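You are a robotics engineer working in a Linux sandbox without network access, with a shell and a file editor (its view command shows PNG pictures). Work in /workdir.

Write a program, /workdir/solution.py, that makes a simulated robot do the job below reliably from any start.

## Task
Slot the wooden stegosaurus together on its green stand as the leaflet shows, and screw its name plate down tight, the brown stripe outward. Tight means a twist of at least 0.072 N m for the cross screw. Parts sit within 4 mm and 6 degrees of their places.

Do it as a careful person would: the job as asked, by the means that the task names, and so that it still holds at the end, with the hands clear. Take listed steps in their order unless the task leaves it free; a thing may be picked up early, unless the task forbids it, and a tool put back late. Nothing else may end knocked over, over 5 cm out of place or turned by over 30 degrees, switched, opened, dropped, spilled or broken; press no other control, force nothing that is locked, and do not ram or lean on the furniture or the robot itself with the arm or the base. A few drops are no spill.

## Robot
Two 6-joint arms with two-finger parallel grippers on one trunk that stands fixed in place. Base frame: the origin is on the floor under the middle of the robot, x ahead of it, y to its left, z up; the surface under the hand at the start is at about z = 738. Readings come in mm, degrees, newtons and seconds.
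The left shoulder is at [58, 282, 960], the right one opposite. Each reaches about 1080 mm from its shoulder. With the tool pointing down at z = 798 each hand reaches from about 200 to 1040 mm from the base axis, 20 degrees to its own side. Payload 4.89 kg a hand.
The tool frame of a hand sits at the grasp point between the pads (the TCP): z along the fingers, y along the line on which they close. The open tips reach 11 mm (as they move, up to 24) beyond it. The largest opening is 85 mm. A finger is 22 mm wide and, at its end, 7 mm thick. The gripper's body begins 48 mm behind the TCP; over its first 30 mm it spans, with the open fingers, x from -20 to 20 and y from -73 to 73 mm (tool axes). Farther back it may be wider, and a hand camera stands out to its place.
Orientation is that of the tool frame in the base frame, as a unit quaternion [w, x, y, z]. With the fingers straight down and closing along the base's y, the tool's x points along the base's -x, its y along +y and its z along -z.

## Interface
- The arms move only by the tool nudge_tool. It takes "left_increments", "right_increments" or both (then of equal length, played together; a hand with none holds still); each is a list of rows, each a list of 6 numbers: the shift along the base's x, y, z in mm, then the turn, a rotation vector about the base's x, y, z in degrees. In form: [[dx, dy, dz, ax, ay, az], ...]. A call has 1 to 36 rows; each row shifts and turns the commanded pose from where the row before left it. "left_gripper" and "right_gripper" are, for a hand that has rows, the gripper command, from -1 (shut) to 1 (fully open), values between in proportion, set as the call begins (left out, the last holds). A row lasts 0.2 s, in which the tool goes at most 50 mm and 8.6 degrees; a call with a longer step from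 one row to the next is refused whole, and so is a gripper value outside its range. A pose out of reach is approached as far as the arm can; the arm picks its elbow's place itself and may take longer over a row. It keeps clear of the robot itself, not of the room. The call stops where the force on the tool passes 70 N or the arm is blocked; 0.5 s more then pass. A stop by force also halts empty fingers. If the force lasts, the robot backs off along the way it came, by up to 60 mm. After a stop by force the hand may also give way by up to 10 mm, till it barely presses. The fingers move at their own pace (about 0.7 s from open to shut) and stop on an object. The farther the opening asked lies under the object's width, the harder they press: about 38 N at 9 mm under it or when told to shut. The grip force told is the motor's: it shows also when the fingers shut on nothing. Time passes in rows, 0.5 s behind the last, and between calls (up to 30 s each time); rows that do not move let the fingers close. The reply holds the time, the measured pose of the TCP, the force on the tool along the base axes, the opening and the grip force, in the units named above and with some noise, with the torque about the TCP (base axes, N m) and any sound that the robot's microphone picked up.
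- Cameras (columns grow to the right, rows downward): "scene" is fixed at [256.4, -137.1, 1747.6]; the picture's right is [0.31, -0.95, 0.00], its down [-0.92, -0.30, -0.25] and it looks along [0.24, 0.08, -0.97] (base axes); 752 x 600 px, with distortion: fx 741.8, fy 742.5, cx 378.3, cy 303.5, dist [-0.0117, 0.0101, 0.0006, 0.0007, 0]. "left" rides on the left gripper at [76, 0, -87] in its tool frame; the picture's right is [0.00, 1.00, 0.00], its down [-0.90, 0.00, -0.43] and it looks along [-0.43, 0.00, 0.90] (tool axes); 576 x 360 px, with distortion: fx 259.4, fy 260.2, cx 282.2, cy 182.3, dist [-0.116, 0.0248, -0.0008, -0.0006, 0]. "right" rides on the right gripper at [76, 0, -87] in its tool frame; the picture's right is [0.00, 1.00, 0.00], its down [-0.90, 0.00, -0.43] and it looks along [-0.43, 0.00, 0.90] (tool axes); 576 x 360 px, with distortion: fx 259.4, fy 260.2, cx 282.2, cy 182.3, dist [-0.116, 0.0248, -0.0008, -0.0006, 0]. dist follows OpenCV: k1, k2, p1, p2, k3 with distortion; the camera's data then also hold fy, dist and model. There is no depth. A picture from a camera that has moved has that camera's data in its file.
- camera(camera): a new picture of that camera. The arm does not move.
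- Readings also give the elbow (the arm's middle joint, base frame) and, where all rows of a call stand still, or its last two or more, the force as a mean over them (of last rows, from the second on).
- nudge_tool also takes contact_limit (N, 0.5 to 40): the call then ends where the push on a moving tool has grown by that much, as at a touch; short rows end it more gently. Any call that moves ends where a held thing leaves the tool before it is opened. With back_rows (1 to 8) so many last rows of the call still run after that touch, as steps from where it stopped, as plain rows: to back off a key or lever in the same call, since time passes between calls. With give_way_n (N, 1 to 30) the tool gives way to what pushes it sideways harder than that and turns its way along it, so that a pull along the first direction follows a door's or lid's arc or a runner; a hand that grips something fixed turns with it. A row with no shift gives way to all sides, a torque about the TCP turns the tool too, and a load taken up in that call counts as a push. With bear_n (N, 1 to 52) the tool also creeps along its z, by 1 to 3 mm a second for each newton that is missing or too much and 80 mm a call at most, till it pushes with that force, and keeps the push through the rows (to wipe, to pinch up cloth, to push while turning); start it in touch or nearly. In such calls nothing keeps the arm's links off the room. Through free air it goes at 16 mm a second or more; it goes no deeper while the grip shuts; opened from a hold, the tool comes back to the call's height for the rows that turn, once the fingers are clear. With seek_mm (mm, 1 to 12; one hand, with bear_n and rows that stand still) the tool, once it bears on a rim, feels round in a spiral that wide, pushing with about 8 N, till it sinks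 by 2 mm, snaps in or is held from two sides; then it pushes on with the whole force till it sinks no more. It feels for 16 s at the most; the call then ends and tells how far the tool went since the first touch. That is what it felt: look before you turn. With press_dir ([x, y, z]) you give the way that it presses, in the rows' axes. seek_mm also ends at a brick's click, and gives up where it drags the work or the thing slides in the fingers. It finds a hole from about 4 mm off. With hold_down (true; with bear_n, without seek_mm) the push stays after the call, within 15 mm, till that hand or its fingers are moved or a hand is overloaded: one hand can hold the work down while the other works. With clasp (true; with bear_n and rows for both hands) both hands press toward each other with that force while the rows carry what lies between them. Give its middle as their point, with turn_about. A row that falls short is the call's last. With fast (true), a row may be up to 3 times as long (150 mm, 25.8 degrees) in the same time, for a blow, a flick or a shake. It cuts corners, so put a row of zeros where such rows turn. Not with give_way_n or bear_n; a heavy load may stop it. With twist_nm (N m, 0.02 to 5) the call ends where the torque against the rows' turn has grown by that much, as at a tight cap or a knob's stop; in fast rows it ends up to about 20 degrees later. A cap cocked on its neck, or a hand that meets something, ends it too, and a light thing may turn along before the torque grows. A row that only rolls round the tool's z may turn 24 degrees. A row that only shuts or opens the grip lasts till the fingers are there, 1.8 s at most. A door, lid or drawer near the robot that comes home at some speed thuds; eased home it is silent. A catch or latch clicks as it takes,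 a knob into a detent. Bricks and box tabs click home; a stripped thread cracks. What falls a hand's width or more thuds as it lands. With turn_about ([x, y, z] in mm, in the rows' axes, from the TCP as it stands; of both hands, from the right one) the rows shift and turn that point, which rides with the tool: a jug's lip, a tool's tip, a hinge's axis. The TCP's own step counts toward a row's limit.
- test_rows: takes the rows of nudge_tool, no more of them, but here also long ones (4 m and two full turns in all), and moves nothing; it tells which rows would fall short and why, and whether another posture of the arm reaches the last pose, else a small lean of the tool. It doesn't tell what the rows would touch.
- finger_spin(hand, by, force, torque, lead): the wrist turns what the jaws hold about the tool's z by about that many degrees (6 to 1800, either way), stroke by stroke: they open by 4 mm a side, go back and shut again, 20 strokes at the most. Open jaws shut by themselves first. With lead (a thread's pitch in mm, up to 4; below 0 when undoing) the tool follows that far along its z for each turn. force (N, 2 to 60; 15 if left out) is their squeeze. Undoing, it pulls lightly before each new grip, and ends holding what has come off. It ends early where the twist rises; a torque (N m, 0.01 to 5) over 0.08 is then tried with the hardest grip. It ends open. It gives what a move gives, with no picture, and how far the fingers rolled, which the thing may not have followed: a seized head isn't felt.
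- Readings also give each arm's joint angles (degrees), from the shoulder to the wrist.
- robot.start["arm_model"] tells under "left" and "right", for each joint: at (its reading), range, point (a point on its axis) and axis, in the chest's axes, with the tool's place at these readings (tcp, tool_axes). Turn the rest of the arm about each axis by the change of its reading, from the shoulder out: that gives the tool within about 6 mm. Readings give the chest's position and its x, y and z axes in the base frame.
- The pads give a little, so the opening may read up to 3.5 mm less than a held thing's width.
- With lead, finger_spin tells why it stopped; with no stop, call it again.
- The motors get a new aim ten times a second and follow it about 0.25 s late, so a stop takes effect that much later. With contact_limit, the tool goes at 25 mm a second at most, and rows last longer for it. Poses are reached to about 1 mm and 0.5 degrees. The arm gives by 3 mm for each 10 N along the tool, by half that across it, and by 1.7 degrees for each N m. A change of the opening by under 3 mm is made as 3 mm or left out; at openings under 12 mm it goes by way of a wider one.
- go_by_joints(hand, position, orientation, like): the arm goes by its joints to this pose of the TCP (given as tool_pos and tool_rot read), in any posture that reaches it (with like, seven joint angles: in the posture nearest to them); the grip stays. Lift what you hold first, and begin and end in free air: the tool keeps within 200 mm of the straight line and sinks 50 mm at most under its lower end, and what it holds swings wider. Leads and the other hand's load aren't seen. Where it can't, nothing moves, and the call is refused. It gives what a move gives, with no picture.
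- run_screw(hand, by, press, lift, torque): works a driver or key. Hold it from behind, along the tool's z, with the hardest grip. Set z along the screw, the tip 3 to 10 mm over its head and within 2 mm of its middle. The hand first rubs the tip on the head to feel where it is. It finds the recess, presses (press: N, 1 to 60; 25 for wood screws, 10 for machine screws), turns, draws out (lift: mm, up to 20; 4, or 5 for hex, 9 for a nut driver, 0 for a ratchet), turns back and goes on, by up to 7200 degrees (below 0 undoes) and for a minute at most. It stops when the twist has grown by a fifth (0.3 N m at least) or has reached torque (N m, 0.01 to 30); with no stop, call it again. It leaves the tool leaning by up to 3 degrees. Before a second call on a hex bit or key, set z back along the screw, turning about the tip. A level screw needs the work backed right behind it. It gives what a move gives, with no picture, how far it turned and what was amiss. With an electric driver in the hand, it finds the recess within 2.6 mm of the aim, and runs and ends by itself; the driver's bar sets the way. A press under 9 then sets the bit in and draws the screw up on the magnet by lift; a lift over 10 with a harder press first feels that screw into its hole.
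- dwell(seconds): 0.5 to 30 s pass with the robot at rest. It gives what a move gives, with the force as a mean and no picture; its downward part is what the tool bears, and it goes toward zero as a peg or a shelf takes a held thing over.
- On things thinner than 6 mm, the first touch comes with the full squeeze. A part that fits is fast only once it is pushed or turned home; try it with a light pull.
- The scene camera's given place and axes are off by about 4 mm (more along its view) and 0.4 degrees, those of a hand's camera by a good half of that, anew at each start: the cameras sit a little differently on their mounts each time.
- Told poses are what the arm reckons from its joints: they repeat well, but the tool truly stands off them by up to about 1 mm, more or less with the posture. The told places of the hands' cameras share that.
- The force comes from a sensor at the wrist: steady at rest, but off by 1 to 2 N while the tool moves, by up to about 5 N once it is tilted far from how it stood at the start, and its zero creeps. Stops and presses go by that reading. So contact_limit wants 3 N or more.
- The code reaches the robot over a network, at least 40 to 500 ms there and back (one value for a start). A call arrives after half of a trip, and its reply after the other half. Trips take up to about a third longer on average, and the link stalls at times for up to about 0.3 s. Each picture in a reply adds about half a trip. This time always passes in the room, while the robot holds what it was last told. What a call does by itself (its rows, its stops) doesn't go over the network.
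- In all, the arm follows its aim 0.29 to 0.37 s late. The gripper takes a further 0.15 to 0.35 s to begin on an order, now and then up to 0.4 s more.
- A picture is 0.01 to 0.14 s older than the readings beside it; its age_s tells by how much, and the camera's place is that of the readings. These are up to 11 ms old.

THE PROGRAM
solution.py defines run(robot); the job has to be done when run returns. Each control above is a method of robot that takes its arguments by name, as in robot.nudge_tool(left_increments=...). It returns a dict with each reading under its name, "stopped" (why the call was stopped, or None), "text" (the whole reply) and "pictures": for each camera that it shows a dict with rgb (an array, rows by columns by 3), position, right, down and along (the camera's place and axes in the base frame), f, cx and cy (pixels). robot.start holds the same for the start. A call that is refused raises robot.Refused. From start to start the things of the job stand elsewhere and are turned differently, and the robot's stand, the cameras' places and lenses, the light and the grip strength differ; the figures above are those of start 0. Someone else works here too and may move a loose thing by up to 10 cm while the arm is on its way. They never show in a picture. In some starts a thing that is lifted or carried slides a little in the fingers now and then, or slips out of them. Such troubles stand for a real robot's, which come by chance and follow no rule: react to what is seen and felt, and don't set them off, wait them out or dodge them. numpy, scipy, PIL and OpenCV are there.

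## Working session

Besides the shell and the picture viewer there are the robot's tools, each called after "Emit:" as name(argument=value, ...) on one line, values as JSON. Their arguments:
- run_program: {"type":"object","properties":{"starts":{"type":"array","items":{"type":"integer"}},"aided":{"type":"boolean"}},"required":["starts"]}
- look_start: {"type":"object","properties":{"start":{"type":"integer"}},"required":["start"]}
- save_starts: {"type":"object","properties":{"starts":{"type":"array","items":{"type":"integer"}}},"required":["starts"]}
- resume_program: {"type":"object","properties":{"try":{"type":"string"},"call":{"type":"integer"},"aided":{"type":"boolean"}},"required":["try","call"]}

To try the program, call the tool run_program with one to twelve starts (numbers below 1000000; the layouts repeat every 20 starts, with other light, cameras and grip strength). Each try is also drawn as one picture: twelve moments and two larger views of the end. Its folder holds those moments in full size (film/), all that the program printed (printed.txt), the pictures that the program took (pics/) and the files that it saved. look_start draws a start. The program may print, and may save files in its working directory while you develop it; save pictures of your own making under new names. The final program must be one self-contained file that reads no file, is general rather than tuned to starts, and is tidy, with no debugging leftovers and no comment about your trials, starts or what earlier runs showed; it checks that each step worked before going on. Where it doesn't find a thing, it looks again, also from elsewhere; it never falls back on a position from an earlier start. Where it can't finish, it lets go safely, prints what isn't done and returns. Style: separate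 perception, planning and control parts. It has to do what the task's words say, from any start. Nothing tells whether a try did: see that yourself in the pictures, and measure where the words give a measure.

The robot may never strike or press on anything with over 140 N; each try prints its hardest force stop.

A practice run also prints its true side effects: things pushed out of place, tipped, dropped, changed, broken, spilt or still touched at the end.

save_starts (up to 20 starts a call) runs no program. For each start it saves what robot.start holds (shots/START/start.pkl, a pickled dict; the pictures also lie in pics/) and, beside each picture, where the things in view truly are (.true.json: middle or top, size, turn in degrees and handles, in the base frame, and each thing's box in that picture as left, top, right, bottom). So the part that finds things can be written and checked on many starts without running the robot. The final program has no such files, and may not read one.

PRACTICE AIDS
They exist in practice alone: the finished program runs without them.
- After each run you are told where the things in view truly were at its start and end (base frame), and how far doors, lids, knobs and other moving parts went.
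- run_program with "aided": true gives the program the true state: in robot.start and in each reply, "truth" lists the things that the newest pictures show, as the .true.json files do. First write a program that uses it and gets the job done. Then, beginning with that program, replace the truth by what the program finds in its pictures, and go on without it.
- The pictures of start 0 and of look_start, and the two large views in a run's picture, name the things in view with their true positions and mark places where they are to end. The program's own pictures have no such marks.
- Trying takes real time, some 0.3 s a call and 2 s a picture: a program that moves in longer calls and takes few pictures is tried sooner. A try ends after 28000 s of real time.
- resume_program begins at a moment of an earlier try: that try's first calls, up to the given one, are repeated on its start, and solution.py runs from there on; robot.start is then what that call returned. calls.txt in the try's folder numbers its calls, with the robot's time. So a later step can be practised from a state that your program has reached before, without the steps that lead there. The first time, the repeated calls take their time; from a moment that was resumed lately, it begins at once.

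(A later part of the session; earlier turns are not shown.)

```bash
cd /workdir/w; cat src/47_plan.py; cat dev.py
```

```text
class Grip:
    """A way to hold a part: the tool's pose in the part's frame.

    A low one has the tips just short of what bears the part; in a rough one the part turns as it likes.
    """

    def __init__(self, tool, width, cost=0.0, low=False, rough=False):
        self.tool, self.width, self.cost, self.low, self.rough = tool, width, cost, low, rough
        self.opening = float(round(width + (6 if width == SCREW_HEAD else 13)))

    def holds_at(self, width):
        return width > 1.5 and abs(width - self.width) < (9 if self.rough else 4)


def pinches(spot, approach, closing, width, cost=0.0, rolls=(0,), beyond=8.0, low=False):
    """Grips whose tips reach so far beyond a spot, rolled about it, with the camera on either side."""
    closing, grips = np.array(closing, float), []
    for roll, side in itertools.product(sorted({*rolls, *np.negative(rolls)}), (1, -1)):
        way = turn(*closing * roll)[:3, :3] @ approach
        tool = frame(spot + way * (beyond - finger_reach(width)), way, side * closing)
        grips.append(Grip(tool, width, cost + abs(roll) / 15, low))
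    return grips


@functools.cache
def grips_of(name):
    x, y, _ = np.eye(3)
    shape, rolls, grips = shape_of(name), (0, 12, 24, 36, 46), []
    top = shape.box.high[2]
    if name == "backbone":
        for along in (14, -16, 46, -46, 80):
            spot = (along, 0, np.interp(along, list(BACK_LINE), list(BACK_LINE.values())) - 15)
            grips += pinches(spot, -UP, y, BOARD, abs(along - 14) / 25, rolls)
        for side, (along, height, width) in itertools.product((y, -y), ((16, 56.6, 45.5), (60, 53, 41))):
            grips += pinches((along, 0, height), side, UP, width, 2 + along / 50, beyond=1.8, low=True)
    elif name in RACKED:
        if name == "tail spikes":
            spots = [(0, side * across, height) for across, height in ((16, 33), (19, 38), (21, 41)) for side in (1, -1)]
        else:
            spots = [(0, 0, top - depth) for depth in ((14,) if name.endswith("legs") else (13, 10, 7))]
        for spot in spots:
            grips += pinches(spot, -UP, x, BOARD, (spot[2] - spots[0][2]) / 6, rolls)
        width = 2 * shape.points[shape.points[:, 2] < 9, 1].max()
        for side in (x, -x):
            grips += pinches((0, 0, 4), side, y, width, 2, beyond=1.8, low=True)
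    elif name == "head":
        for way in (-UP, UP, x, -x):
            grips += pinches((4, 0, 13), way, y, 22, 0, rolls[:4])
        for way in (-UP, y, -y):
            grips += pinches((0, 0, 8), way, x, 46, 3, rolls[:3], beyond=4)
    elif name == "name plate":
        for way, along in itertools.product((-UP, UP), (0, 30, -30)):
            grips += pinches((along, 0, PLATE_HEIGHT / 2), way, y, 22, abs(along) / 10, beyond=1.2)
            grips += pinches((along, 0, PLATE_HEIGHT / 2) - 6.5 * way, way, y, 22, 3 + abs(along) / 10, (45,), beyond=0)
    elif name == "screwdriver":
        for closing, width in ((x, 32.5), (y, 34.3)):
            grips += pinches((0, 0, 70), -UP, closing, width)
            for way in (np.cross(closing, UP), np.cross(UP, closing)):
                grips += pinches((0, 0, 44), way, closing, 26.5, 3, beyond=7)
    else:
        lying = inverse(lying_screw([0, 0, 0], 0))
        for yaw in (0, 180):
            grips.append(Grip(lying @ pointing_down([11.5, 0, finger_reach(4) - 2.5], yaw), 4.0, yaw / 120, low=True))
        for yaw, (offset, roll) in itertools.product(range(0, 360, 30), ((0, 0), (6, 0), (-6, 0), (-5, 22), (5, -22))):
            tool = pointing_down([-3, 0, 0], yaw, roll) @ shift(offset, 0, (0.3 if roll else 2.5) - finger_reach(12))
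            grips.append(Grip(lying @ tool, 12.0, 2 + abs(heading(yaw)[1]) + abs(offset) / 6 + abs(roll) / 20, True, True))
        grips += pinches((0, 0, SHANK_LENGTH), -UP, y, SCREW_HEAD, beyond=1.4, low=True)
    return sorted(grips, key=lambda grip: grip.cost)


@dataclasses.dataclass
class Seat:
    """Where a part belongs: on which body, and at what pose on it, which it may take with any of the turns.

    The part meets its fit depth above that pose, and has to come straight down from rise above it, past its mates.
    Once there it has some play along and about its axes, at the height of its joint.
    """

    base: str
    pose: np.ndarray
    depth: float
    rise: float
    play: tuple
    joint: float = 0.0
    turns: tuple = (0, 180)
    mates: tuple = ()

    def goals(self, world):
        return [world.bodies[self.base].pose @ self.pose @ turn(z=yaw) for yaw in self.turns]

    def nearest(self, world, part):
        goal = min(self.goals(world), key=lambda pose: gap(pose, part.pose)[1])
        return frame(goal[:3, 3], goal[:3, 2], part.pose[:3, 1]) if self.turns == ANY_WAY else goal

    def is_ready(self, world):
        base = world.bodies.get(self.base)
        return bool(base) and (base.name not in SEATS or base.root.name == "stand")

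    def has_entered(self, world, part):
        miss = inverse(self.nearest(world, part)) @ part.pose
        x, y, z = apply(miss, self.joint * UP) - self.joint * UP
        return np.hypot(x, y) < 5 and -7 < z < self.depth + 1 and miss[2, 2] > 0.98 and miss[0, 0] > 0.98

    def height(self, world, part):
        """How far the part stands above its place, at the worse of its joints."""
        joints = np.array([(x, 0, self.joint) for x in ((-SLOT_X, SLOT_X) if part.name == "backbone" else (0,))])
        return float((apply(inverse(self.nearest(world, part)) @ part.pose, joints) - joints)[:, 2].max())


def screw_seat(along):
    """A screw's seat is where it comes to its thread."""
    depth = SHANK_LENGTH - THREAD_DEPTH
    return Seat("stand", shift(along, HOLE_Y, PLATE_HEIGHT - depth), depth, 24, (0.4, 0.4, 2, 2, 2, 0), 3, ANY_WAY, ("name plate",))


def leg_seat(along):
    return Seat("stand", shift(along, SLOT_Y, -SLOT_DEPTH), SLOT_DEPTH, SLOT_DEPTH + 16, (0.3, 0.4, 0.6, 0.3, 1.5, 0.3), 6)


def rib_seat(name, along):
    points = SHAPES[name].points
    joint = points[np.abs(points[:, 1]) < 2, 2].min()
    pose = shift(along, 0, BACK_LINE[along] - NOTCH_DEPTH - joint)
    return Seat("backbone", pose, NOTCH_DEPTH, joint + 26, (1, 1, 1, 2, 2, 2.5), joint, mates=("backbone",))


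ANY_WAY, TOW = tuple(range(0, 360, 45)), 40.0
SEATS = {
    "name plate": Seat("stand", shift(0, HOLE_Y), 0, 45, (1, 1, 0.2, 0, 0, 1), turns=(0,)),
    "screw 1": screw_seat(-HOLE_X),
    "screw 2": screw_seat(HOLE_X),
    "screwdriver": Seat("fittings stand", shift(DRIVER_X, 0, DRIVER_FLOOR), 32, 48, (1, 1, 1, 2, 2, 10), 15, ANY_WAY),
    "short legs": leg_seat(-SLOT_X),
    "tall legs": leg_seat(SLOT_X),
    "backbone": Seat("stand", shift(0, SLOT_Y, 32.4), NOTCH_DEPTH, 40, (1.6, 0.4, 0.7, 1.5, 0.4, 0.3), 36, (0,),
                     ("short legs", "tall legs")),
    "red rib": rib_seat("red rib", -32),
    "orange rib": rib_seat("orange rib", 0),
    "yellow rib": rib_seat("yellow rib", 32),
    "blue rib": rib_seat("blue rib", 96),
    "tail spikes": rib_seat("tail spikes", 130),
    "head": Seat("backbone", shift(NECK_X - SOCKET_X, 0, NECK_TOP - SOCKET_DEPTH), SOCKET_DEPTH, SOCKET_DEPTH + 16,
                 (1, 1, 1, 2, 2, 2), 6, (0,), ("backbone",)),
}

# A push on these parts levers the backbone off the legs, unless one of those ribs is held down.
COUNTERWEIGHTS = {"blue rib": ("red rib",), "tail spikes": ("orange rib", "red rib"), "head": ("yellow rib", "orange rib")}


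def access_cost(room, grip, pose, rise):
    """What it costs to have the open hand at a grip on a part at this pose, and to go straight up from there."""
    tool = pose @ grip.tool
    if tool[2, 2] > -0.66 or (grip.low and tool[2, 2] > -0.9):
        return np.inf
    corners = apply(tool, [(side * FINGER_WIDTH / 2, 0, finger_reach(grip.width)) for side in (1, -1)])
    if corners[:, 2].min() < room.world.table - 1.5:
        return np.inf
    least = np.inf
    for height in (2, rise / 3, rise):
        least = min(least, room.clearance(raised(tool, height), grip.opening, loaded=False))
        if least < 0.8:
            return np.inf
    joints = room.hand.chain.solve(raised(tool, rise))
    return 0.4 * max(0.0, 6 - least) + abs(joints[5]) / 200 + ramp(joints[2], 70, 0) + ramp(abs(joints[5]), 140, 170)


class Stage:
    """One hand's share in carrying a part: with this grip, it takes the part to that pose."""

    def __init__(self, hand, grip, pose):
        self.hand, self.grip, self.pose = hand, grip, pose


class Carry:
    """Plans how a part gets from where it is to one of some goals: in one hand, or from hand to hand."""

    LIFT, STAND_OFF = 40.0, 40.0

    def __init__(self, world, part, goals, rise):
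        self.world, self.part, self.goals, self.rise = world, part, goals, rise
        self.rooms = {hand: Room(world, hand, without=[part], alone=True) for hand in world.hands}
        self.options = [(hand, grip) for grip in grips_of(part.name) for hand in world.hands]
        held = [(hand, Grip(inverse(hand.hold), hand.width)) for hand in world.hands if hand.load is part]
        self.firsts = held or self.options
        self.taking, self.putting = functools.cache(self._taking), functools.cache(self._putting)

    def _taking(self, hand, grip):
        return 0.0 if hand.load is self.part else access_cost(self.rooms[hand], grip, self.part.pose, self.LIFT)

    def _putting(self, hand, grip):
        costs = [access_cost(self.rooms[hand], grip, goal, self.rise) for goal in self.goals]
        goal = self.goals[int(np.argmin(costs))]
        crosses = hand.outward * (goal[1, 3] - self.world.bodies["stand"].pose[1, 3]) < 0
        return min(costs) + 4 * (crosses and self.part.name in COUNTERWEIGHTS), goal

    def plan(self):
        return self.direct() or self.passed_on()

    def direct(self):
        best, least = None, np.inf
        for hand, grip in self.firsts:
            if grip.cost < least and grip.cost + self.taking(hand, grip) < least:
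                cost, goal = self.putting(hand, grip)
                cost += grip.cost + self.taking(hand, grip)
                best, least = ([Stage(hand, grip, goal)], cost) if cost < least else (best, least)
        return best

    def passed_on(self):
        takers = [(hand, grip) for hand, grip in self.firsts if not grip.rough and self.taking(hand, grip) < np.inf]
        pairs = [(a[1].cost + b[1].cost + self.taking(*a) + self.putting(*b)[0], *a, *b)
                 for a in takers for b in self.options if a[0] is not b[0] and self.putting(*b)[0] < np.inf]
        for _, giver, first, taker, second in sorted(pairs, key=lambda pair: pair[0])[:60]:
            meeting = self._meeting(giver, first, taker, second) if self._fit_together(first, second) else None
            if meeting is not None:
                return [Stage(giver, first, meeting), Stage(taker, second, self.putting(taker, second)[1])]
        return None

    @staticmethod
    def _fit_together(first, second):
        """Whether both hands can be on the part at once."""
        if not 60 < angle_between(first.tool[:3, 2], second.tool[:3, 2]) < 140:
            return False
        skin = np.vstack([block.skin(5) for block in hand_blocks(first.opening)])
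        points = apply(inverse(second.tool) @ first.tool, skin)
        return all(block.distance(points).min() > 1.5 - second.low for block in hand_blocks(second.opening))

    def _meeting(self, giver, first, taker, second):
        """A pose of the part, low over the table if it may be, at which both hands lean in to it from their sides."""
        a, b = first.tool[:3, 2], second.tool[:3, 2]
        in_part = frame((first.tool[:3, 3] + second.tool[:3, 3]) / 2, a + b, giver.outward * (b - a))
        x, y, _ = self.world.bodies["stand"].middle
        for back, height, share, pitch in itertools.product((0, 100, 220), (130, 190, 260), (0.7, 0), (0, 25)):
            pose = pointing_down([max(x - back, 430), share * y, self.world.table + height], 0, pitch) @ inverse(in_part)
            tools = {giver: pose @ first.tool, taker: pose @ second.tool}
            if all(self.rooms[hand].clearance(tools[hand] @ shift(z=-off), grip.opening, loaded=False) > Room.MARGIN + 6
                   for hand, grip in ((giver, first), (taker, second)) for off in (0, self.STAND_OFF)):
                links = [np.vstack(hand.limbs(hand.chain.solve(tool))) for hand, tool in tools.items()]
                cloud = apply(pose, self.part.shape.cloud[::5])
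                free = min(cdist(cloud, self.rooms[giver].balls[:, :3]).min(), cloud[:, 2].min() - self.world.table)
                if cdist(*links).min() > 2 * Hand.LINK_RADIUS + 40 and free > 35:
                    return pose
        return None


def free_spots(world, part, room_needed):
    """Places on the table, amid the things that are known on it, with that much room round them; the handiest first."""
    others = [body for body in world.besides(part) if body.name != "leaflet"]
    hull = cv2.convexHull(np.float32(np.vstack([body.cloud for body in others])[:, :2]))
    clouds = np.vstack([body.cloud for body in world.besides(part)])
    spots = apply(world.bench, [(x, y, 0) for x in range(-300, 301, 20) for y in range(-400, 401, 20)])
    spots = spots[[cv2.pointPolygonTest(hull, (float(x), float(y)), True) > 10 for x, y, _ in spots]]
    room = cdist(spots[:, :2], clouds[:, :2]).min(1)
    costs = norm(spots[:, :2] - (520, 0)) - 3 * np.minimum(room, room_needed + 40)
    chosen = []
    for i in np.argsort(costs):
        if room[i] > room_needed and all(norm(spots[i] - other) > 60 for other in chosen):
            chosen.append(spots[i])
    return chosen


def stopover(world, part, goals, rise):
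    """The stage that sets a part down, as it lies but for its yaw, where it can be taken on from; or None."""
    lying = shift(*-part.middle[:2], -part.cloud[:, 2].min()) @ part.pose
    goals_between = []
    for spot in free_spots(world, part, part.shape.radius + 15)[:5]:
        poses = [shift(*spot) @ turn(z=yaw) @ lying for yaw in (0, 90, -90, 180)]
        goals_between += [pose for pose in poses if Carry(world, Body(part.name, part.shape, pose), goals, rise).plan()]
        plan = goals_between and Carry(world, part, goals_between, Carry.LIFT).direct()
        if plan:
            return plan[0]
    return None


def towing(world, holder):
    """The stage that draws the backbone's rest a little nearer by one of its posts, or None."""
    x = np.eye(3)[0]
    grips = [grip for along, height in ((SLOT_X, 56), (-SLOT_X, 39)) for across in (9, -9)
             for grip in pinches((along, across, height), -UP, x, 12, rolls=(30, 46), beyond=3)]
    best, least = None, np.inf
    for hand in world.hands:
        room = Room(world, hand, without=[holder], alone=True)
        goal = shift(*TOW * unit((hand.chain.points[0] - holder.middle) * (1, 1, 0))) @ holder.pose
        for grip in grips:
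            cost = grip.cost + access_cost(room, grip, holder.pose, 10) + access_cost(room, grip, goal, 10)
            best, least = (Stage(hand, grip, goal), cost) if cost < least else (best, least)
    return best


def pressing_pose(room, part):
    """A free pose of the shut hand, a little over what is topmost on the part's upright axis; or None."""
    cloud = apply(inverse(part.pose), np.vstack([body.cloud for body in room.world.group(part.root)]))
    spot = apply(part.pose, UP * (cloud[norm(cloud[:, :2]) < 8, 2].max() + 14))
    away = bearing(spot - room.world.other(room.hand).pose[:3, 3])
    for lean, swing in ((0, 0), (12, 0), (24, 0), (24, 50), (24, -50)):
        tilt = turn(*lean * heading(away + swing + 90))
        poses = [shift(*spot) @ tilt @ pointing_down([0, 0, 0], yaw) @ shift(z=-finger_reach(0)) for yaw in range(0, 360, 30)]
        for pose in sorted(poses, key=lambda pose: gap(pose, room.hand.pose)[1]):
            if room.clearance(pose) > 6 and room.clearance(raised(pose, 25)) > Room.MARGIN + 4 and room.route(pose):
                return pose
    return None


# ---- development wrapper ----
import pickle, time, traceback
_LOG = []; _OUT = [None]; _LAST = {}; _TAG = ['']
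np.set_printoptions(precision=2, suppress=True, linewidth=170)
def pp(T): return '[%.2f %.2f %.2f | %.2f %.2f %.2f]' % (*T[:3, 3], *Rotation.from_matrix(T[:3, :3]).as_euler('xyz', degrees=True))
def note(*a):
    print('%6.1f c%d p%d' % (_LAST.get('t', 0), _Spy.n, len(_LOG)), *[pp(x) if isinstance(x, np.ndarray) and x.shape == (4, 4) else '%.2f' % x if isinstance(x, float) else x for x in a], file=_OUT[0], flush=True)
_TRUE = {'short legs': 'short leg', 'tall legs': 'tall leg', 'tail spikes': 'tail spike', 'screw 1': 'cross', 'screw 2': 'cross', 'backbone': 'dinosaur backbone'}
def note_truth(*names):
    T = [t for l in _LOG[-2:][::-1] if l['n'] >= _Spy.n - 1 for t in l['truth'] or [] if 'centre' in t]
    S = [t for t in T if t['name'] == 'dinosaur stand']; out = {}
    for t in T:
        if any(_TRUE.get(n, n) in t['name'] for n in names):
            rel = ' rel%s' % apply(inverse(shift(*S[0]['centre']) @ turn(z=S[0]['yaw']) @ shift(z=8)), t['centre']).round() if S and t['name'] != 'dinosaur stand' else ''
            out['%s %s y%d t%d%s' % (t['name'][-9:], np.int32(t['centre']), t['yaw'], t['tilt'], rel)] = 1
    if out: note('   TRUTH', '; '.join(out))
class _Spy:
    n = 0; world = None
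    def __init__(s, r): s.r = r; s.start = r.start; s.Refused = r.Refused; _LAST.update({k: v for k, v in r.start.items() if k not in ('pictures', 'truth', 'arm_model')})
    def __getattr__(s, name):
        def f(**k):
            d = getattr(s.r, name)(**k); _Spy.n += 1
            if name == 'camera':
                w = _Spy.world; pic = dict(d['pictures'][k['camera']])
                pic['rgb'] = cv2.imencode('.png', np.asarray(pic['rgb'], np.uint8))[1]
                _LOG.append(dict(tag=_TAG[0], h=k['camera'], pic=pic, st=dict(_LAST), truth=d.get('truth'), n=_Spy.n,
                                 corr={h.side: h.correction.copy() for h in w.hands} if w else None, table=w.table if w else None,
                                 bodies={n: b.pose.copy() for n, b in w.bodies.items()} if w else None,
                                 loads={h.side: (h.load.name, h.hold.copy()) for h in w.hands if h.load}, bench=w.bench, bases={n: b.base and b.base.name for n, b in w.bodies.items()}))
            elif 't' in d:
                _LAST.update({k: v for k, v in d.items() if k not in ('pictures', 'truth', 'text')})
                h = k.get('hand') or ('left' if 'left_increments' in k else 'right')
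                print('c%d' % _Spy.n, name, h, {a: np.round(np.sum(b, 0), 1).tolist() + [len(b)] if 'incr' in a else b for a, b in k.items()}, d[h + '_tool_pos'], d[h + '_contact_force'], d[h + '_torque'], d[h + '_width'], d['stopped'], d.get('heard'), file=open('calls.log', 'a'))
                ex = [l[:200] for l in d['text'].split('\n') if not l.startswith(('t:', 'left_', 'right_', 'chest')) and 'joints allow' not in l and 'as was asked' not in l]
                if ex: note('   >', name, {a: b for a, b in k.items() if 'incr' not in a}, ex)
            return d
        return f
def restore(robot, run, i):
    l = pickle.load(open('/workdir/runs/%s/log.pkl' % run, 'rb'))[i]
    st = pickle.load(open('/workdir/runs/%s/start.pkl' % run, 'rb')); robot.start = st; pickle.dump(st, open('start.pkl', 'wb'))
    rig = Rig(robot); w = rig.world; w.table = l['table']
    for n, T in l['bodies'].items(): w.bodies[n] = Body(n, shape_of(n), T)
    for n, b in l['bases'].items(): w.bodies[n].base = w.bodies.get(b)
    w.fence_off(); now = robot.dwell(seconds=0.5)
    for a in rig.arms:
        a.correction = l['corr'][a.side]
        if a.side in l['loads']: a.load, a.hold = w.bodies[l['loads'][a.side][0]], l['loads'][a.side][1]; a.gripped = a.hold
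        a.read(now); a.aim = a.pose
    return rig
_run = run
_World = World
class World(_World):
    def __init__(s, *a): super().__init__(*a); _Spy.world = s
def run(robot):
    _OUT[0] = open('out.txt', 'w'); t = time.process_time()
    pickle.dump(dict(robot.start), open('start.pkl', 'wb'))
    try: _run(_Spy(robot))
    except Exception:
        note(traceback.format_exc()); print(traceback.format_exc()[-100:])
    finally:
        note('cpu', time.process_time() - t); pickle.dump(_LOG, open('log.pkl', 'wb'))
```

```bash
cd /workdir/w; cat src/35_search.py; cat z.py v.py tr.py
```

```text
# ======================================================================================
# Perception: finding things
# ======================================================================================

# Evidence from which a thing is taken to be where it was fitted, no other place is tried, and no wider fit.
LIKELY, SURE, CLEAR = 0.24, 0.38, 0.6


class Chart:
    """A square of the table's plan, onto whose levels the pictures are laid."""

    CELL, COARSE = 3.0, 6

    def __init__(self, pictures, middle, span):
        self.pictures, self.count = pictures, int(2 * span / self.CELL / self.COARSE) * self.COARSE
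        self.corner = np.asarray(middle, float)[:2] - span
        self._layers, self._levels = {}, {}

    def _layer(self, z):
        """For each picture, the pixel that shows each cell of the level, and that pixel's weight."""
        if z not in self._layers:
            ticks = (np.arange(0, self.count, self.COARSE) + (self.COARSE - 1) / 2) * self.CELL
            x, y = np.meshgrid(ticks + self.corner[0], ticks + self.corner[1])
            self._layers[z] = [np.float32(p.project(np.dstack([x, y, np.full_like(x, z)]))) for p in self.pictures]
        maps = [cv2.resize(coarse, (self.count, self.count)) for coarse in self._layers[z]]
        return [(pixels, sample(picture.open_view, pixels)) for picture, pixels in zip(self.pictures, maps)]

    def level(self, colour, z):
        """For each cell of the level, the share of the pictures that have the colour there."""
        z = 4 * round(z / 4)
        if (colour, z) not in self._levels:
            self._levels = {key: level for key, level in self._levels.items() if key[0] == colour}
            layer = self._layer(z)
            votes = sum(sample(p.tint(colour), pixels) * weight for p, (pixels, weight) in zip(self.pictures, layer))
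            self._levels[colour, z] = votes / (sum(weight for _, weight in layer) + 0.7)
        return self._levels[colour, z]

    def fill(self, shape, pose):
        """The share of the shape at this pose that has its colour."""
        points = apply(pose, shape.faces[::max(1, len(shape.faces) // 40)])
        cells = np.clip(np.int32(np.round((points[:, :2] - self.corner) / self.CELL)), 0, self.count - 1)
        return np.mean([self.level(shape.colour, z)[row, column] for (column, row), z in zip(cells, points[:, 2])])

    def _match(self, colour, points, weights):
        total = np.zeros((self.count, self.count), np.float32)
        for (x, y, z), weight in zip(points, weights):
            dx, dy = (int(np.clip(round(v / self.CELL), 1 - self.count, self.count - 1)) for v in (x, y))
            here = np.s_[max(-dy, 0):self.count - max(dy, 0), max(-dx, 0):self.count - max(dx, 0)]
            there = np.s_[max(dy, 0):self.count + min(dy, 0), max(dx, 0):self.count + min(dx, 0)]
            total[here] += np.float32(weight) * self.level(colour, z)[there]
        return total

    def guesses(self, shape, rest, count):
        """The poses, turned and shifted from the resting one, at which the shape best fills a patch of its colour."""
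        random = np.random.default_rng(0)
        halo = shape.points + 7 * unit(shape.left + shape.right)
        halo = halo[cdist(halo, shape.cloud).min(1) > 6]
        inside = np.vstack([shape.faces, shape.points - unit(shape.left + shape.right)])
        if not shape.tinted.all():
            inside = shape.points[shape.tinted]
        lowest = apply(rest, shape.points)[:, 2].min()
        inside, halo = (random.permutation(p[p[:, 2] < lowest + 105])[:70] for p in (apply(rest, inside), apply(rest, halo)))
        weights = np.r_[np.full(len(inside), 1 / len(inside)), np.full(len(halo), -0.8 / len(halo))]
        peaks = []
        for yaw in np.arange(0, 360, 6 if shape.radius > 60 else 15):
            score = self._match(shape.colour, apply(turn(z=yaw), np.vstack([inside, halo])), weights)
            for _ in range(count):
                _, best, _, cell = cv2.minMaxLoc(score)
                peaks.append((best, shift(*(self.corner + self.CELL * np.array(cell))) @ turn(z=yaw) @ rest))
                cv2.circle(score, cell, 6, -1, -1)
        chosen = []
        for score, pose in sorted(peaks, key=lambda peak: -peak[0])[:40 * count]:
            if len(chosen) < count and score > 0.05 and not any(is_near(pose, other, 16, 28) for other in chosen):
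                chosen.append(pose)
        return chosen


def best_pictures(body, pictures, others, count):
    """The pictures that show the most of the body, and largest."""
    cloud = body.cloud[::max(1, len(body.shape.cloud) // 60)]
    others = [other for other in others if other is not body]
    worth = np.array([picture.shows(cloud, others).mean() / norm(picture.eye - body.middle) for picture in pictures])
    return [pictures[i] for i in np.argsort(-worth)[:count] if worth[i] > 0]


def evidence(body, pictures, others):
    """From 0 to about 0.7: how well the pictures bear out the body's edges and its colour."""
    shape, score = body.shape, agreement(body, pictures, others)
    if not shape.colour or not score:
        return score
    points = apply(body.pose, shape.faces if shape.tinted.all() else shape.points[shape.tinted])
    tints = [sample(p.tint(shape.colour), p.project(points)[None])[0, p.shows(points, {body, *others})] for p in pictures]
    return score * float(ramp(np.concatenate(tints + [[0]]).mean(), 0.08, 0.4))


def likeliest(name, guesses, pictures, others, spread=(3, 3, 0.5, 0, 0, 4)):
    """The body that is fitted from the guess that the pictures bear out best, and how well they do."""
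    best, most = None, 0.0
    for pose in guesses:
        body = Body(name, shape_of(name), pose)
        views = best_pictures(body, pictures, others, 5)
        level = inverse(pose) @ shift(*body.middle)
        Fit([body], views, [Freedom([body], spread, level)], others).search().refine()
        score = evidence(body, views, others)
        if score > most and is_possible(body, others):
            best, most = body, score
    return best, most


def is_possible(body, others):
    """Whether the body has room of its own and, if it is the leaflet, faces the robot from beyond the rest."""
    if body.name == "leaflet":
        return body.pose[0, 1] > 0.5 and all(apply(inverse(body.pose), other.middle)[1] < 0 for other in others)
    return not any(overlap(body, other) for other in others)


def overlap(body, other):
    """Whether most of the body lies inside the other one."""
    if norm(body.middle - other.middle) > other.shape.radius:
        return False
    points = apply(inverse(other.pose), body.cloud)
    return np.mean(np.min([block.distance(points) for block in other.shape.blocks], axis=0) < 1.5) > 0.8


def distinct(shape, poses):
    """The poses without those at which the shape fills much the same space as at an earlier one."""
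    kept = []
    for pose in poses:
        cloud = apply(pose, shape.cloud[::7])
        if all(cdist(cloud, apply(other, shape.cloud)).min(1).max() > 7 for other in kept):
            kept.append(pose)
    return kept


def stripe_contrast(plate, pictures, others):
    """How much darker the plate is where its stripe should be than along its other long edge."""
    lines = [apply(plate.pose, [(x, y, PLATE_HEIGHT) for x in range(-44, 45, 4)]) for y in (-STRIPE_Y, STRIPE_Y)]
    ratios = [[0.0]]
    for picture in pictures:
        stripe, plain = (sample(picture.rgb, picture.project(line)[None])[0, :, 1] + 1 for line in lines)
        ratios.append(np.log(plain / stripe)[picture.shows(lines[0], others) & picture.shows(lines[1], others)])
    return float(np.median(np.concatenate(ratios)))


def right_way_round(plate, pictures, others):
    """The plate's pose with its stripe where the pictures show it; with none in sight it lies face down."""
    contrast = stripe_contrast(plate, best_pictures(plate, pictures, others, 4), others)
    if abs(contrast) < 0.15:
        return plate.pose @ shift(z=PLATE_HEIGHT) @ turn(x=180)
    return plate.pose if contrast > 0 else plate.pose @ turn(z=180)


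def green_patches(pictures, level):
    """The middles of the green patches that may be the stand, the likeliest first."""
    patches = []
    for picture in pictures:
        for outline in cv2.findContours(np.uint8(picture.tint("green") > 0.5), cv2.RETR_EXTERNAL, cv2.CHAIN_APPROX_NONE)[0]:
            plan = picture.on_level(outline[:, 0], level)
            share = cv2.contourArea(np.float32(plan[:, :2])) / (STAND_LENGTH * STAND_WIDTH)
            if len(outline) > 40 and 0.15 < share < 1.5 and 200 < plan[:, 0].mean() < 1100:
                patches.append((abs(share - 1), plan.mean(0)))
    return [middle for _, middle in sorted(patches, key=lambda patch: patch[0])]


def weighted_median(values, weights):
    order = np.argsort(values, axis=0)
    running = np.cumsum(np.take_along_axis(weights, order, 0), axis=0)
    middle = np.take_along_axis(order, np.argmax(running >= running[-1] / 2, axis=0)[None], 0)
    return np.take_along_axis(values, middle, 0)[0]


def table_marks(pictures, points, bodies):
    """For a grid of points on the table: how rough, how unlike its surround, how coloured and how often seen each is."""
    layers, views = [], []
    for picture in pictures:
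        rgb = cv2.GaussianBlur(picture.rgb, (0, 0), 0.6)
        grey = rgb.mean(2)
        window = 2 * int(np.clip(16 * picture.focal[0] / (picture.eye[2] - points[0, 0, 2]), 8, 40)) + 1
        ground = np.float32(cv2.medianBlur(np.uint8(np.clip(grey, 0, 255)), window))
        rough = np.sqrt(np.maximum(cv2.cornerMinEigenVal(np.log(grey + 20), window // 8 * 2 + 1), 0)) * window
        unlike = np.abs(grey - ground) / (ground + 1) * (ground > 35)
        coloured = np.ptp(cv2.GaussianBlur(rgb, (0, 0), 1), axis=2) / (rgb.max(2) + 15)
        view = picture.open_view.copy()
        for body in bodies:
            for block in body.shape.blocks:
                picture.blank(view, apply(body.pose, block.skin(8)))
        pixels = picture.project(points)
        layers.append(sample(np.dstack([rough, unlike, coloured]), pixels))
        views.append(sample(cv2.erode(view, np.ones((7, 7), np.uint8)), pixels) > 0.99)
    weights = [np.float32(view / norm(points - picture.eye) ** 3) for view, picture in zip(views, pictures)]
    rows = [weighted_median(np.array(values), np.dstack([shares] * 3)) for values, shares in zip(zip(*layers), zip(*weights))]
    return [*cv2.split(np.array(rows)), np.float32(sum(views))]


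def glints(pictures, middle, span, bodies, count, views=3):
    """The places of small, rough, colourless things on the bare table, the clearest first."""
    cell = 1.5
    ticks = np.arange(-span, span, cell)
    points = np.dstack([*np.meshgrid(ticks, ticks), np.zeros((len(ticks),) * 2)]) + middle
    rough, unlike, coloured, seen = table_marks(pictures, points, bodies)

    def around(plan, blur, radius=0, percentile=50):
        plan = cv2.GaussianBlur(plan, (0, 0), blur / cell)
        steps = {tuple(np.int32(np.round(heading(angle)[:2] * radius / cell))) for angle in range(0, 360, 20)}
        return np.percentile([np.roll(plan, step, (0, 1)) for step in steps], percentile, axis=0)

    score = np.maximum(np.minimum(around(rough, 2.5), 4.5) - around(rough * (seen > 0), 1.5, 17, 80), 0)
    score *= np.minimum(around(unlike, 3), 0.3) / (1 + 3 * around(unlike * (seen > 0), 1, 14, 80))
    score *= ramp(np.maximum(around(coloured, 2), around(coloured * (seen > 0), 1, 14, 80)), 0.2, 0.1)
    score *= cv2.erode(seen, cv2.getStructuringElement(cv2.MORPH_ELLIPSE, (13, 13))) >= views
    places = []
    for _ in range(count):
        _, best, _, spot = cv2.minMaxLoc(score)
        places += [points[spot[1], spot[0]]] * (best > 0.15)
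        glints.scores.append(best) #DEV
        cv2.circle(score, spot, 9, 0, -1)
    return places
glints.scores = [] #DEV


def lying_screw(place, yaw):
    """The pose of a screw that lies on the table with its middle at this place and its tip that way."""
    return shift(*place) @ turn(z=yaw) @ turn(y=-78) @ shift(z=-SCREW_LENGTH / 2)


def resting_poses(name, level, fallen):
    """The poses, but for place and yaw, in which a thing is set out on the table, or lies on a level after a fall."""
    if not fallen:
        heights = {"stand": STAND_HEIGHT, "backbone": REST_FLOOR, "screwdriver": DRIVER_FLOOR, "name plate": PLATE_SHELF}
        return [shift(z=level + heights.get(name, RACK_FLOOR * (name in RACKED)))]
    turns = {"backbone": [turn(x=90), turn(x=-90)], "head": [turn(x=angle) for angle in (0, 90, -90, 180)] + [turn(y=90)],
             "screwdriver": [turn(y=80)], "name plate": [turn()]}.get(name, [turn(y=90)])
    return [shift(z=level - apply(pose, shape_of(name).points)[:, 2].min()) @ pose for pose in turns]


def hints(name, world):
    """Where a thing is likely to be, given its seat and the holders and the held things that are known."""
    def slots(rack):
        return RACK_PITCH * (np.arange(len(RACKS[rack])) - (len(RACKS[rack]) - 1) / 2)

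    offsets = {}
    if name in RACKS:
        offsets = {part: [shift(x, 0, -RACK_FLOOR) for x in slots(name)] for part in RACKS[name]}
    elif name in RACKED:
        offsets = {rack: [shift(x, 0, RACK_FLOOR) for x in slots(rack)] for rack in RACKS}
    elif name == "backbone rest":
        offsets = {"backbone": [shift(z=-REST_FLOOR)]}
    elif name == "fittings stand":
        offsets = {"screwdriver": [turn(z=yaw) @ shift(-DRIVER_X, 0, -DRIVER_FLOOR) for yaw in range(0, 360, 8)]}
    elif name == "name plate":
        offsets = {"fittings stand": [shift(PLATE_X, 0, PLATE_SHELF) @ turn(z=yaw) for yaw in (0, 180)]}
    if name in SEATS and SEATS[name].is_ready(world):
        offsets[SEATS[name].base] = [raised(SEATS[name].pose, share * SEATS[name].depth) for share in (0, 0.8)]
    return [world.bodies[other].pose @ offset for other in offsets if other in world.bodies for offset in offsets[other]]


def find(name, chart, world, fallen=False):
    """The body of that name, if the chart's pictures show it."""
    shape, others = shape_of(name), world.besides(*world.group(world.bodies[name]) if name in world.bodies else ())
    guesses = sorted(hints(name, world), key=lambda pose: -chart.fill(shape, pose))
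    best, most = likeliest(name, distinct(shape, guesses[:16])[:6], chart.pictures, others)
    levels = [(world.table, False)] + [(world.table, True), (world.table + STAND_HEIGHT, True)] * fallen
    for level, lying in levels:
        for rest in resting_poses(name, level, lying):
            if most < SURE:
                spread = (3, 3, 4, 7, 7, 5) if lying else (3, 3, 0.5, 0, 0, 4)
                body, score = likeliest(name, distinct(shape, chart.guesses(shape, rest, 8))[:5], chart.pictures, others, spread)
                best, most = (body, score) if score > most else (best, most)
    note("find", name, most, best and best.pose) #DEV
    if most < LIKELY:
        return None
    if name == "name plate":
        best.pose = right_way_round(best, chart.pictures, others)
    return best


def find_stand(picture, near, table):
    """The stand in a picture from a camera that isn't calibrated yet, over a table of uncertain height."""
    guesses = Chart([picture], near, 300).guesses(SHAPES["stand"], shift(z=table + STAND_HEIGHT), 4)
    stand, _ = likeliest("stand", guesses, [picture], [], (4, 4, 12, 0, 0, 3))
    if stand:
        stand, score = likeliest("stand", [stand.pose, stand.pose @ turn(z=180)], [picture], [], (3, 3, 6, 0, 0, 2))
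        note("stand", score, stand.pose) #DEV
        if score > LIKELY:
            return stand
    return None


def calibrate(stand, pictures, height_spread):
    """Fits the stand and the mount of the camera that took the pictures; gives the mount's correction, or None."""
    mount = Freedom(pictures, (2, 2, 3, 0.3, 0.3, 0.3), separately=True)
    fit = Fit([stand], pictures, [Freedom([stand], (3, 3, height_spread, 0, 0, 2)), mount]).search().refine((4, 3, 2, 1.5, 1))
    turned = Body("stand", stand.shape, stand.pose @ turn(z=180))
    if agreement(turned, pictures) > agreement(stand, pictures):
        stand.pose = turned.pose
    fit.refine((1, 0.8, 0.8))
    note("calibrated", stand.pose, inverse(pictures[0].told) @ pictures[0].pose, np.array([agreement(stand, [p]) for p in pictures])) #DEV
    if min(agreement(stand, [picture]) for picture in pictures) < LIKELY:
        return None
    return inverse(pictures[0].told) @ pictures[0].pose


def refit(body, pictures, world):
    """Fits a body anew near where it was, first along with what it sits in, and gives the evidence for it."""
    others, level = world.besides(), inverse(body.pose) @ shift(*body.middle)
    sway = 90 / body.shape.radius
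    together = Freedom(dict.fromkeys([body, *world.group(body.root)]), (1.5, 1.5, 0.3, 0, 0, sway), level)
    Fit(list(dict.fromkeys([body, body.root])), pictures, [together], others).search().refine()
    Fit([body], pictures, [Freedom([body], (0.7, 0.7, 0.3, 0.5, 0.5, sway / 3), level)], others).refine()
    return evidence(body, pictures, others)


def find_screw(name, place, pictures, others):
    """The screw that lies at about this place, if close pictures show one."""
    guesses = [lying_screw(place, yaw) for yaw in range(0, 360, 30)]
    screw, score = likeliest(name, guesses, pictures, others, (2, 2, 0.3, 0, 0, 10))
    note("screw", place, score, screw and screw.pose) #DEV
    return screw if score > 0.3 else None


def fit_hold(hand, pictures, world):
    """Finds how far the load has slid and turned between the pads, and gives the freedom that it has left there."""
    load, others, gripped = hand.load, world.besides(), hand.pose @ hand.gripped
    pads = inverse(hand.gripped) @ shift(z=finger_reach(hand.opening) - 6)
    cant, trials = 3 if load.name.startswith("screw") else 0, []
    for scale in (0.5, 1.5, 4) if load.shape.colour else (0.5,):
        load.pose = gripped
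        slide = Freedom([load], scale * np.array([2, 0, 2, cant, 4, 0]), pads)
        Fit([load], pictures, [slide], others).search().search().refine()
        trials.append((evidence(load, pictures, others) - 0.015 * scale, load.pose))
        if trials[-1][0] > CLEAR:
            break
    load.pose = max(trials, key=lambda trial: trial[0])[1]
    if not is_near(load.pose, gripped, 2.5, 3):
        hand.gripped = inverse(hand.pose) @ load.pose
    return Freedom([load], (1, 0.3, 1, 0.5 + cant, 2, 0.5), pads)


def fit_root(root, own, watching, world):
    """Fits a body that stands on the table, as a hand's own pictures have it; gives the freedoms left."""
    pictures, group, others = own + watching, world.group(root), world.besides()
    height = resting_poses(root.name, world.table, False)[0][2, 3]
    world.move(root, frame([*root.pose[:2, 3], height], UP, root.pose[:3, 1]))
    for scale in (1, 2.5):
        Fit([root], pictures, [Freedom(group, scale * np.array([2, 2, 0.3, 0, 0, 1]))], others).search().refine((1.5,))
        if evidence(root, pictures, others) > SURE:
            break
    freedoms = [Freedom(group, (1.5, 1.5, 1, 0.2, 0.2, 0.7))] + [Freedom([p], (1, 1, 1, 0.3, 0.3, 0.3)) for p in watching]
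    Fit([root], pictures, freedoms, others).refine((2, 1.2))
    return freedoms


def fit_play(part, pictures, world):
    """Fits a part within the play that it has in its seat, be it home or not, and gives that freedom."""
    seat, group, others = SEATS[part.name], world.group(part), world.besides()
    play, home = Freedom(group, seat.play, shift(z=seat.joint)), seat.nearest(world, part)
    starts = [home, part.pose] + [raised(home, height) for height in np.arange(3, min(seat.depth, NOTCH_DEPTH) + 1, 3)]
    if part.name == "backbone":
        starts += [home @ about((side * SLOT_X, 0, seat.joint), turn(y=side * angle)) for angle in (1.5, 3, 5) for side in (1, -1)]
    trials = []
    for pose in starts:
        world.move(part, pose)
        Fit([part], pictures, [play], others).search().refine((1.2,))
        trials.append((evidence(part, pictures, others) - 0.025 * bool(trials), part.pose))
        if trials[-1][0] > CLEAR:
            break
    world.move(part, max(trials, key=lambda trial: trial[0])[1])
    return play


def sight_in(hand, own, watching, root, loose, world):
    """Fits what the hand holds, the body that it is bound for and some loose parts on that, all in one."""
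    freedoms = fit_root(root, own, watching, world)
    freedoms.append(fit_hold(hand, own + watching, world))
    freedoms += [fit_play(part, own + watching, world) for part in loose]
    Fit([hand.load, root, *loose], own + watching, freedoms, world.besides()).refine((1.2, 0.8, 0.7))
    note("  sighted", inverse(hand.pose @ hand.hold) @ hand.load.pose, np.array([evidence(b, [p], world.besides()) for b in (hand.load, root, *loose) for p in own + watching]), *[inverse(SEATS[b.name].nearest(world, b)) @ b.pose for b in loose]) #DEV
    hand.hold = inverse(hand.pose) @ hand.load.pose


def sight_offer(giver, own, taking, world):
    """Fits what a hand offers, along with its finger tips, as the picture of the hand that is to take it has them."""
    load, tips = giver.load, Body("tips", finger_tips(giver.opening), giver.pose)
    taking.screens = [(block, margin) for block, margin in taking.screens if block.distance(tips.cloud).min() > margin]
    slide = fit_hold(giver, [own], world)
    stand_off = Freedom([tips, load, own], (1, 1, 1, 0.3, 0.3, 0.3))
    Fit([tips, load], [taking], [stand_off], world.besides()).search().refine((1.5,))
    Fit([tips, load], [own, taking], [slide, stand_off], world.besides()).refine()
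    note("  offered", inverse(giver.pose) @ tips.pose, inverse(tips.pose @ giver.hold) @ load.pose, np.array([evidence(b, [p], world.besides()) for b, p in ((load, own), (load, taking), (tips, taking))])) #DEV
"""z.py "START:idx:name[:half]" ... : zooms round a logged body; plain and with overlay"""
from lib import *
import sys
def newest(s): return s if '_' in s else sorted(glob.glob('/workdir/runs/*_start'+s))[-1].split('/')[-1]
ims=[];Ls={}
for a in sys.argv[2:]:
    s,idx,n,*h=a.split(':');h=int(h[0]) if h else 36;k=360/(2*h);L=Ls.get(s) or Ls.setdefault(s,log(newest(s)))
    for i in eval('['+idx+']'):
        l=L[i];p=mkpic(l);T=shift(*eval(n)) if n[0].isdigit() else next(m['bodies'][n] for m in L[i:] if n in m['bodies']);nn='screw' if n[0].isdigit() else n;b=Body(nn,shape_of(nn),T);c=np.round(p.project(b.middle)).astype(int)
        im=np.pad(np.clip(p.rgb,0,255).astype(np.uint8),((400,400),(400,400),(0,0)))[c[1]-h+400:c[1]+h+400,c[0]-h+400:c[0]+h+400]
        im=cv2.resize(im,(360,360),interpolation=cv2.INTER_CUBIC)
        for t in traces_of([b],[p],[b],1):
            for x,y in np.round((t.pixels-c+h+.5)*k-.5).astype(int):
                if 0<=x<359 and 0<=y<359: im[y:y+1+(h<50),x:x+1+(h<50)]=(255,0,255)
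        cv2.putText(im,'%s:%d %s'%(s,i,l['h'][0]),(4,16),0,.55,(255,255,0),2);ims.append(im)
save('a',grid(ims,int(sys.argv[1])))
"""v.py START idx,idx,... [k] [n] : pictures of the newest run of a start with the logged bodies drawn"""
from lib import *
import sys
r=sys.argv[1] if '_' in sys.argv[1] else sorted(glob.glob('/workdir/runs/*_start'+sys.argv[1]))[-1].split('/')[-1]
L=log(r);k=float(sys.argv[3]) if len(sys.argv)>3 else 1;ims=[]
for i in eval('['+sys.argv[2]+']'):
    l=L[i];p=mkpic(l);im=cv2.resize(np.clip(p.rgb,0,255).astype(np.uint8),None,fx=k,fy=k,interpolation=cv2.INTER_CUBIC if k>1 else cv2.INTER_AREA)
    B=[Body(n,shape_of(n),T) for n,T in l['bodies'].items()]
    if len(sys.argv)<6:
      for t in traces_of(B,[p],B,1):
        for x,y in np.round((t.pixels+.5)*k-.5).astype(int): im[y,x]=(255,0,255)
    cv2.putText(im,'%d %s %s'%(i,l['h'][0],l['tag']),(4,16),0,.55,(255,255,0),2);ims.append(im)
save('a',grid(ims,int(sys.argv[4]) if len(sys.argv)>4 else 3))
"""tr.py START idx,... name,... : truth (rel. stand) and belief per picture"""
from lib import *
import sys
r=sys.argv[1] if '_' in sys.argv[1] else sorted(glob.glob('/workdir/runs/*_start'+sys.argv[1]))[-1].split('/')[-1]
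L=log(r)
for i in eval('['+sys.argv[2]+']'):
    l=L[i];T=[t for t in l['truth'] if 'centre' in t];S=[t for t in T if t['name']=='dinosaur stand'];o='%d c%d %s'%(i,l['n'],l['h'][0])
    if S: o+=' stand%s y%d t%d'%(np.int32(S[0]['centre']),S[0]['yaw'],S[0]['tilt']);F=inverse(shift(*S[0]['centre'])@turn(z=S[0]['yaw'])@shift(z=8))
    else: F=np.eye(4)
    for t in T:
        if any(n in t['name'] for n in sys.argv[3].split(',')): o+='; %s%s t%d'%(t['name'].replace('dinosaur ','')[:5],apply(F,t['centre']).round(),t['tilt'])
    print(o.replace('. ',' ').replace('.]',']').replace('  ',' '))
```

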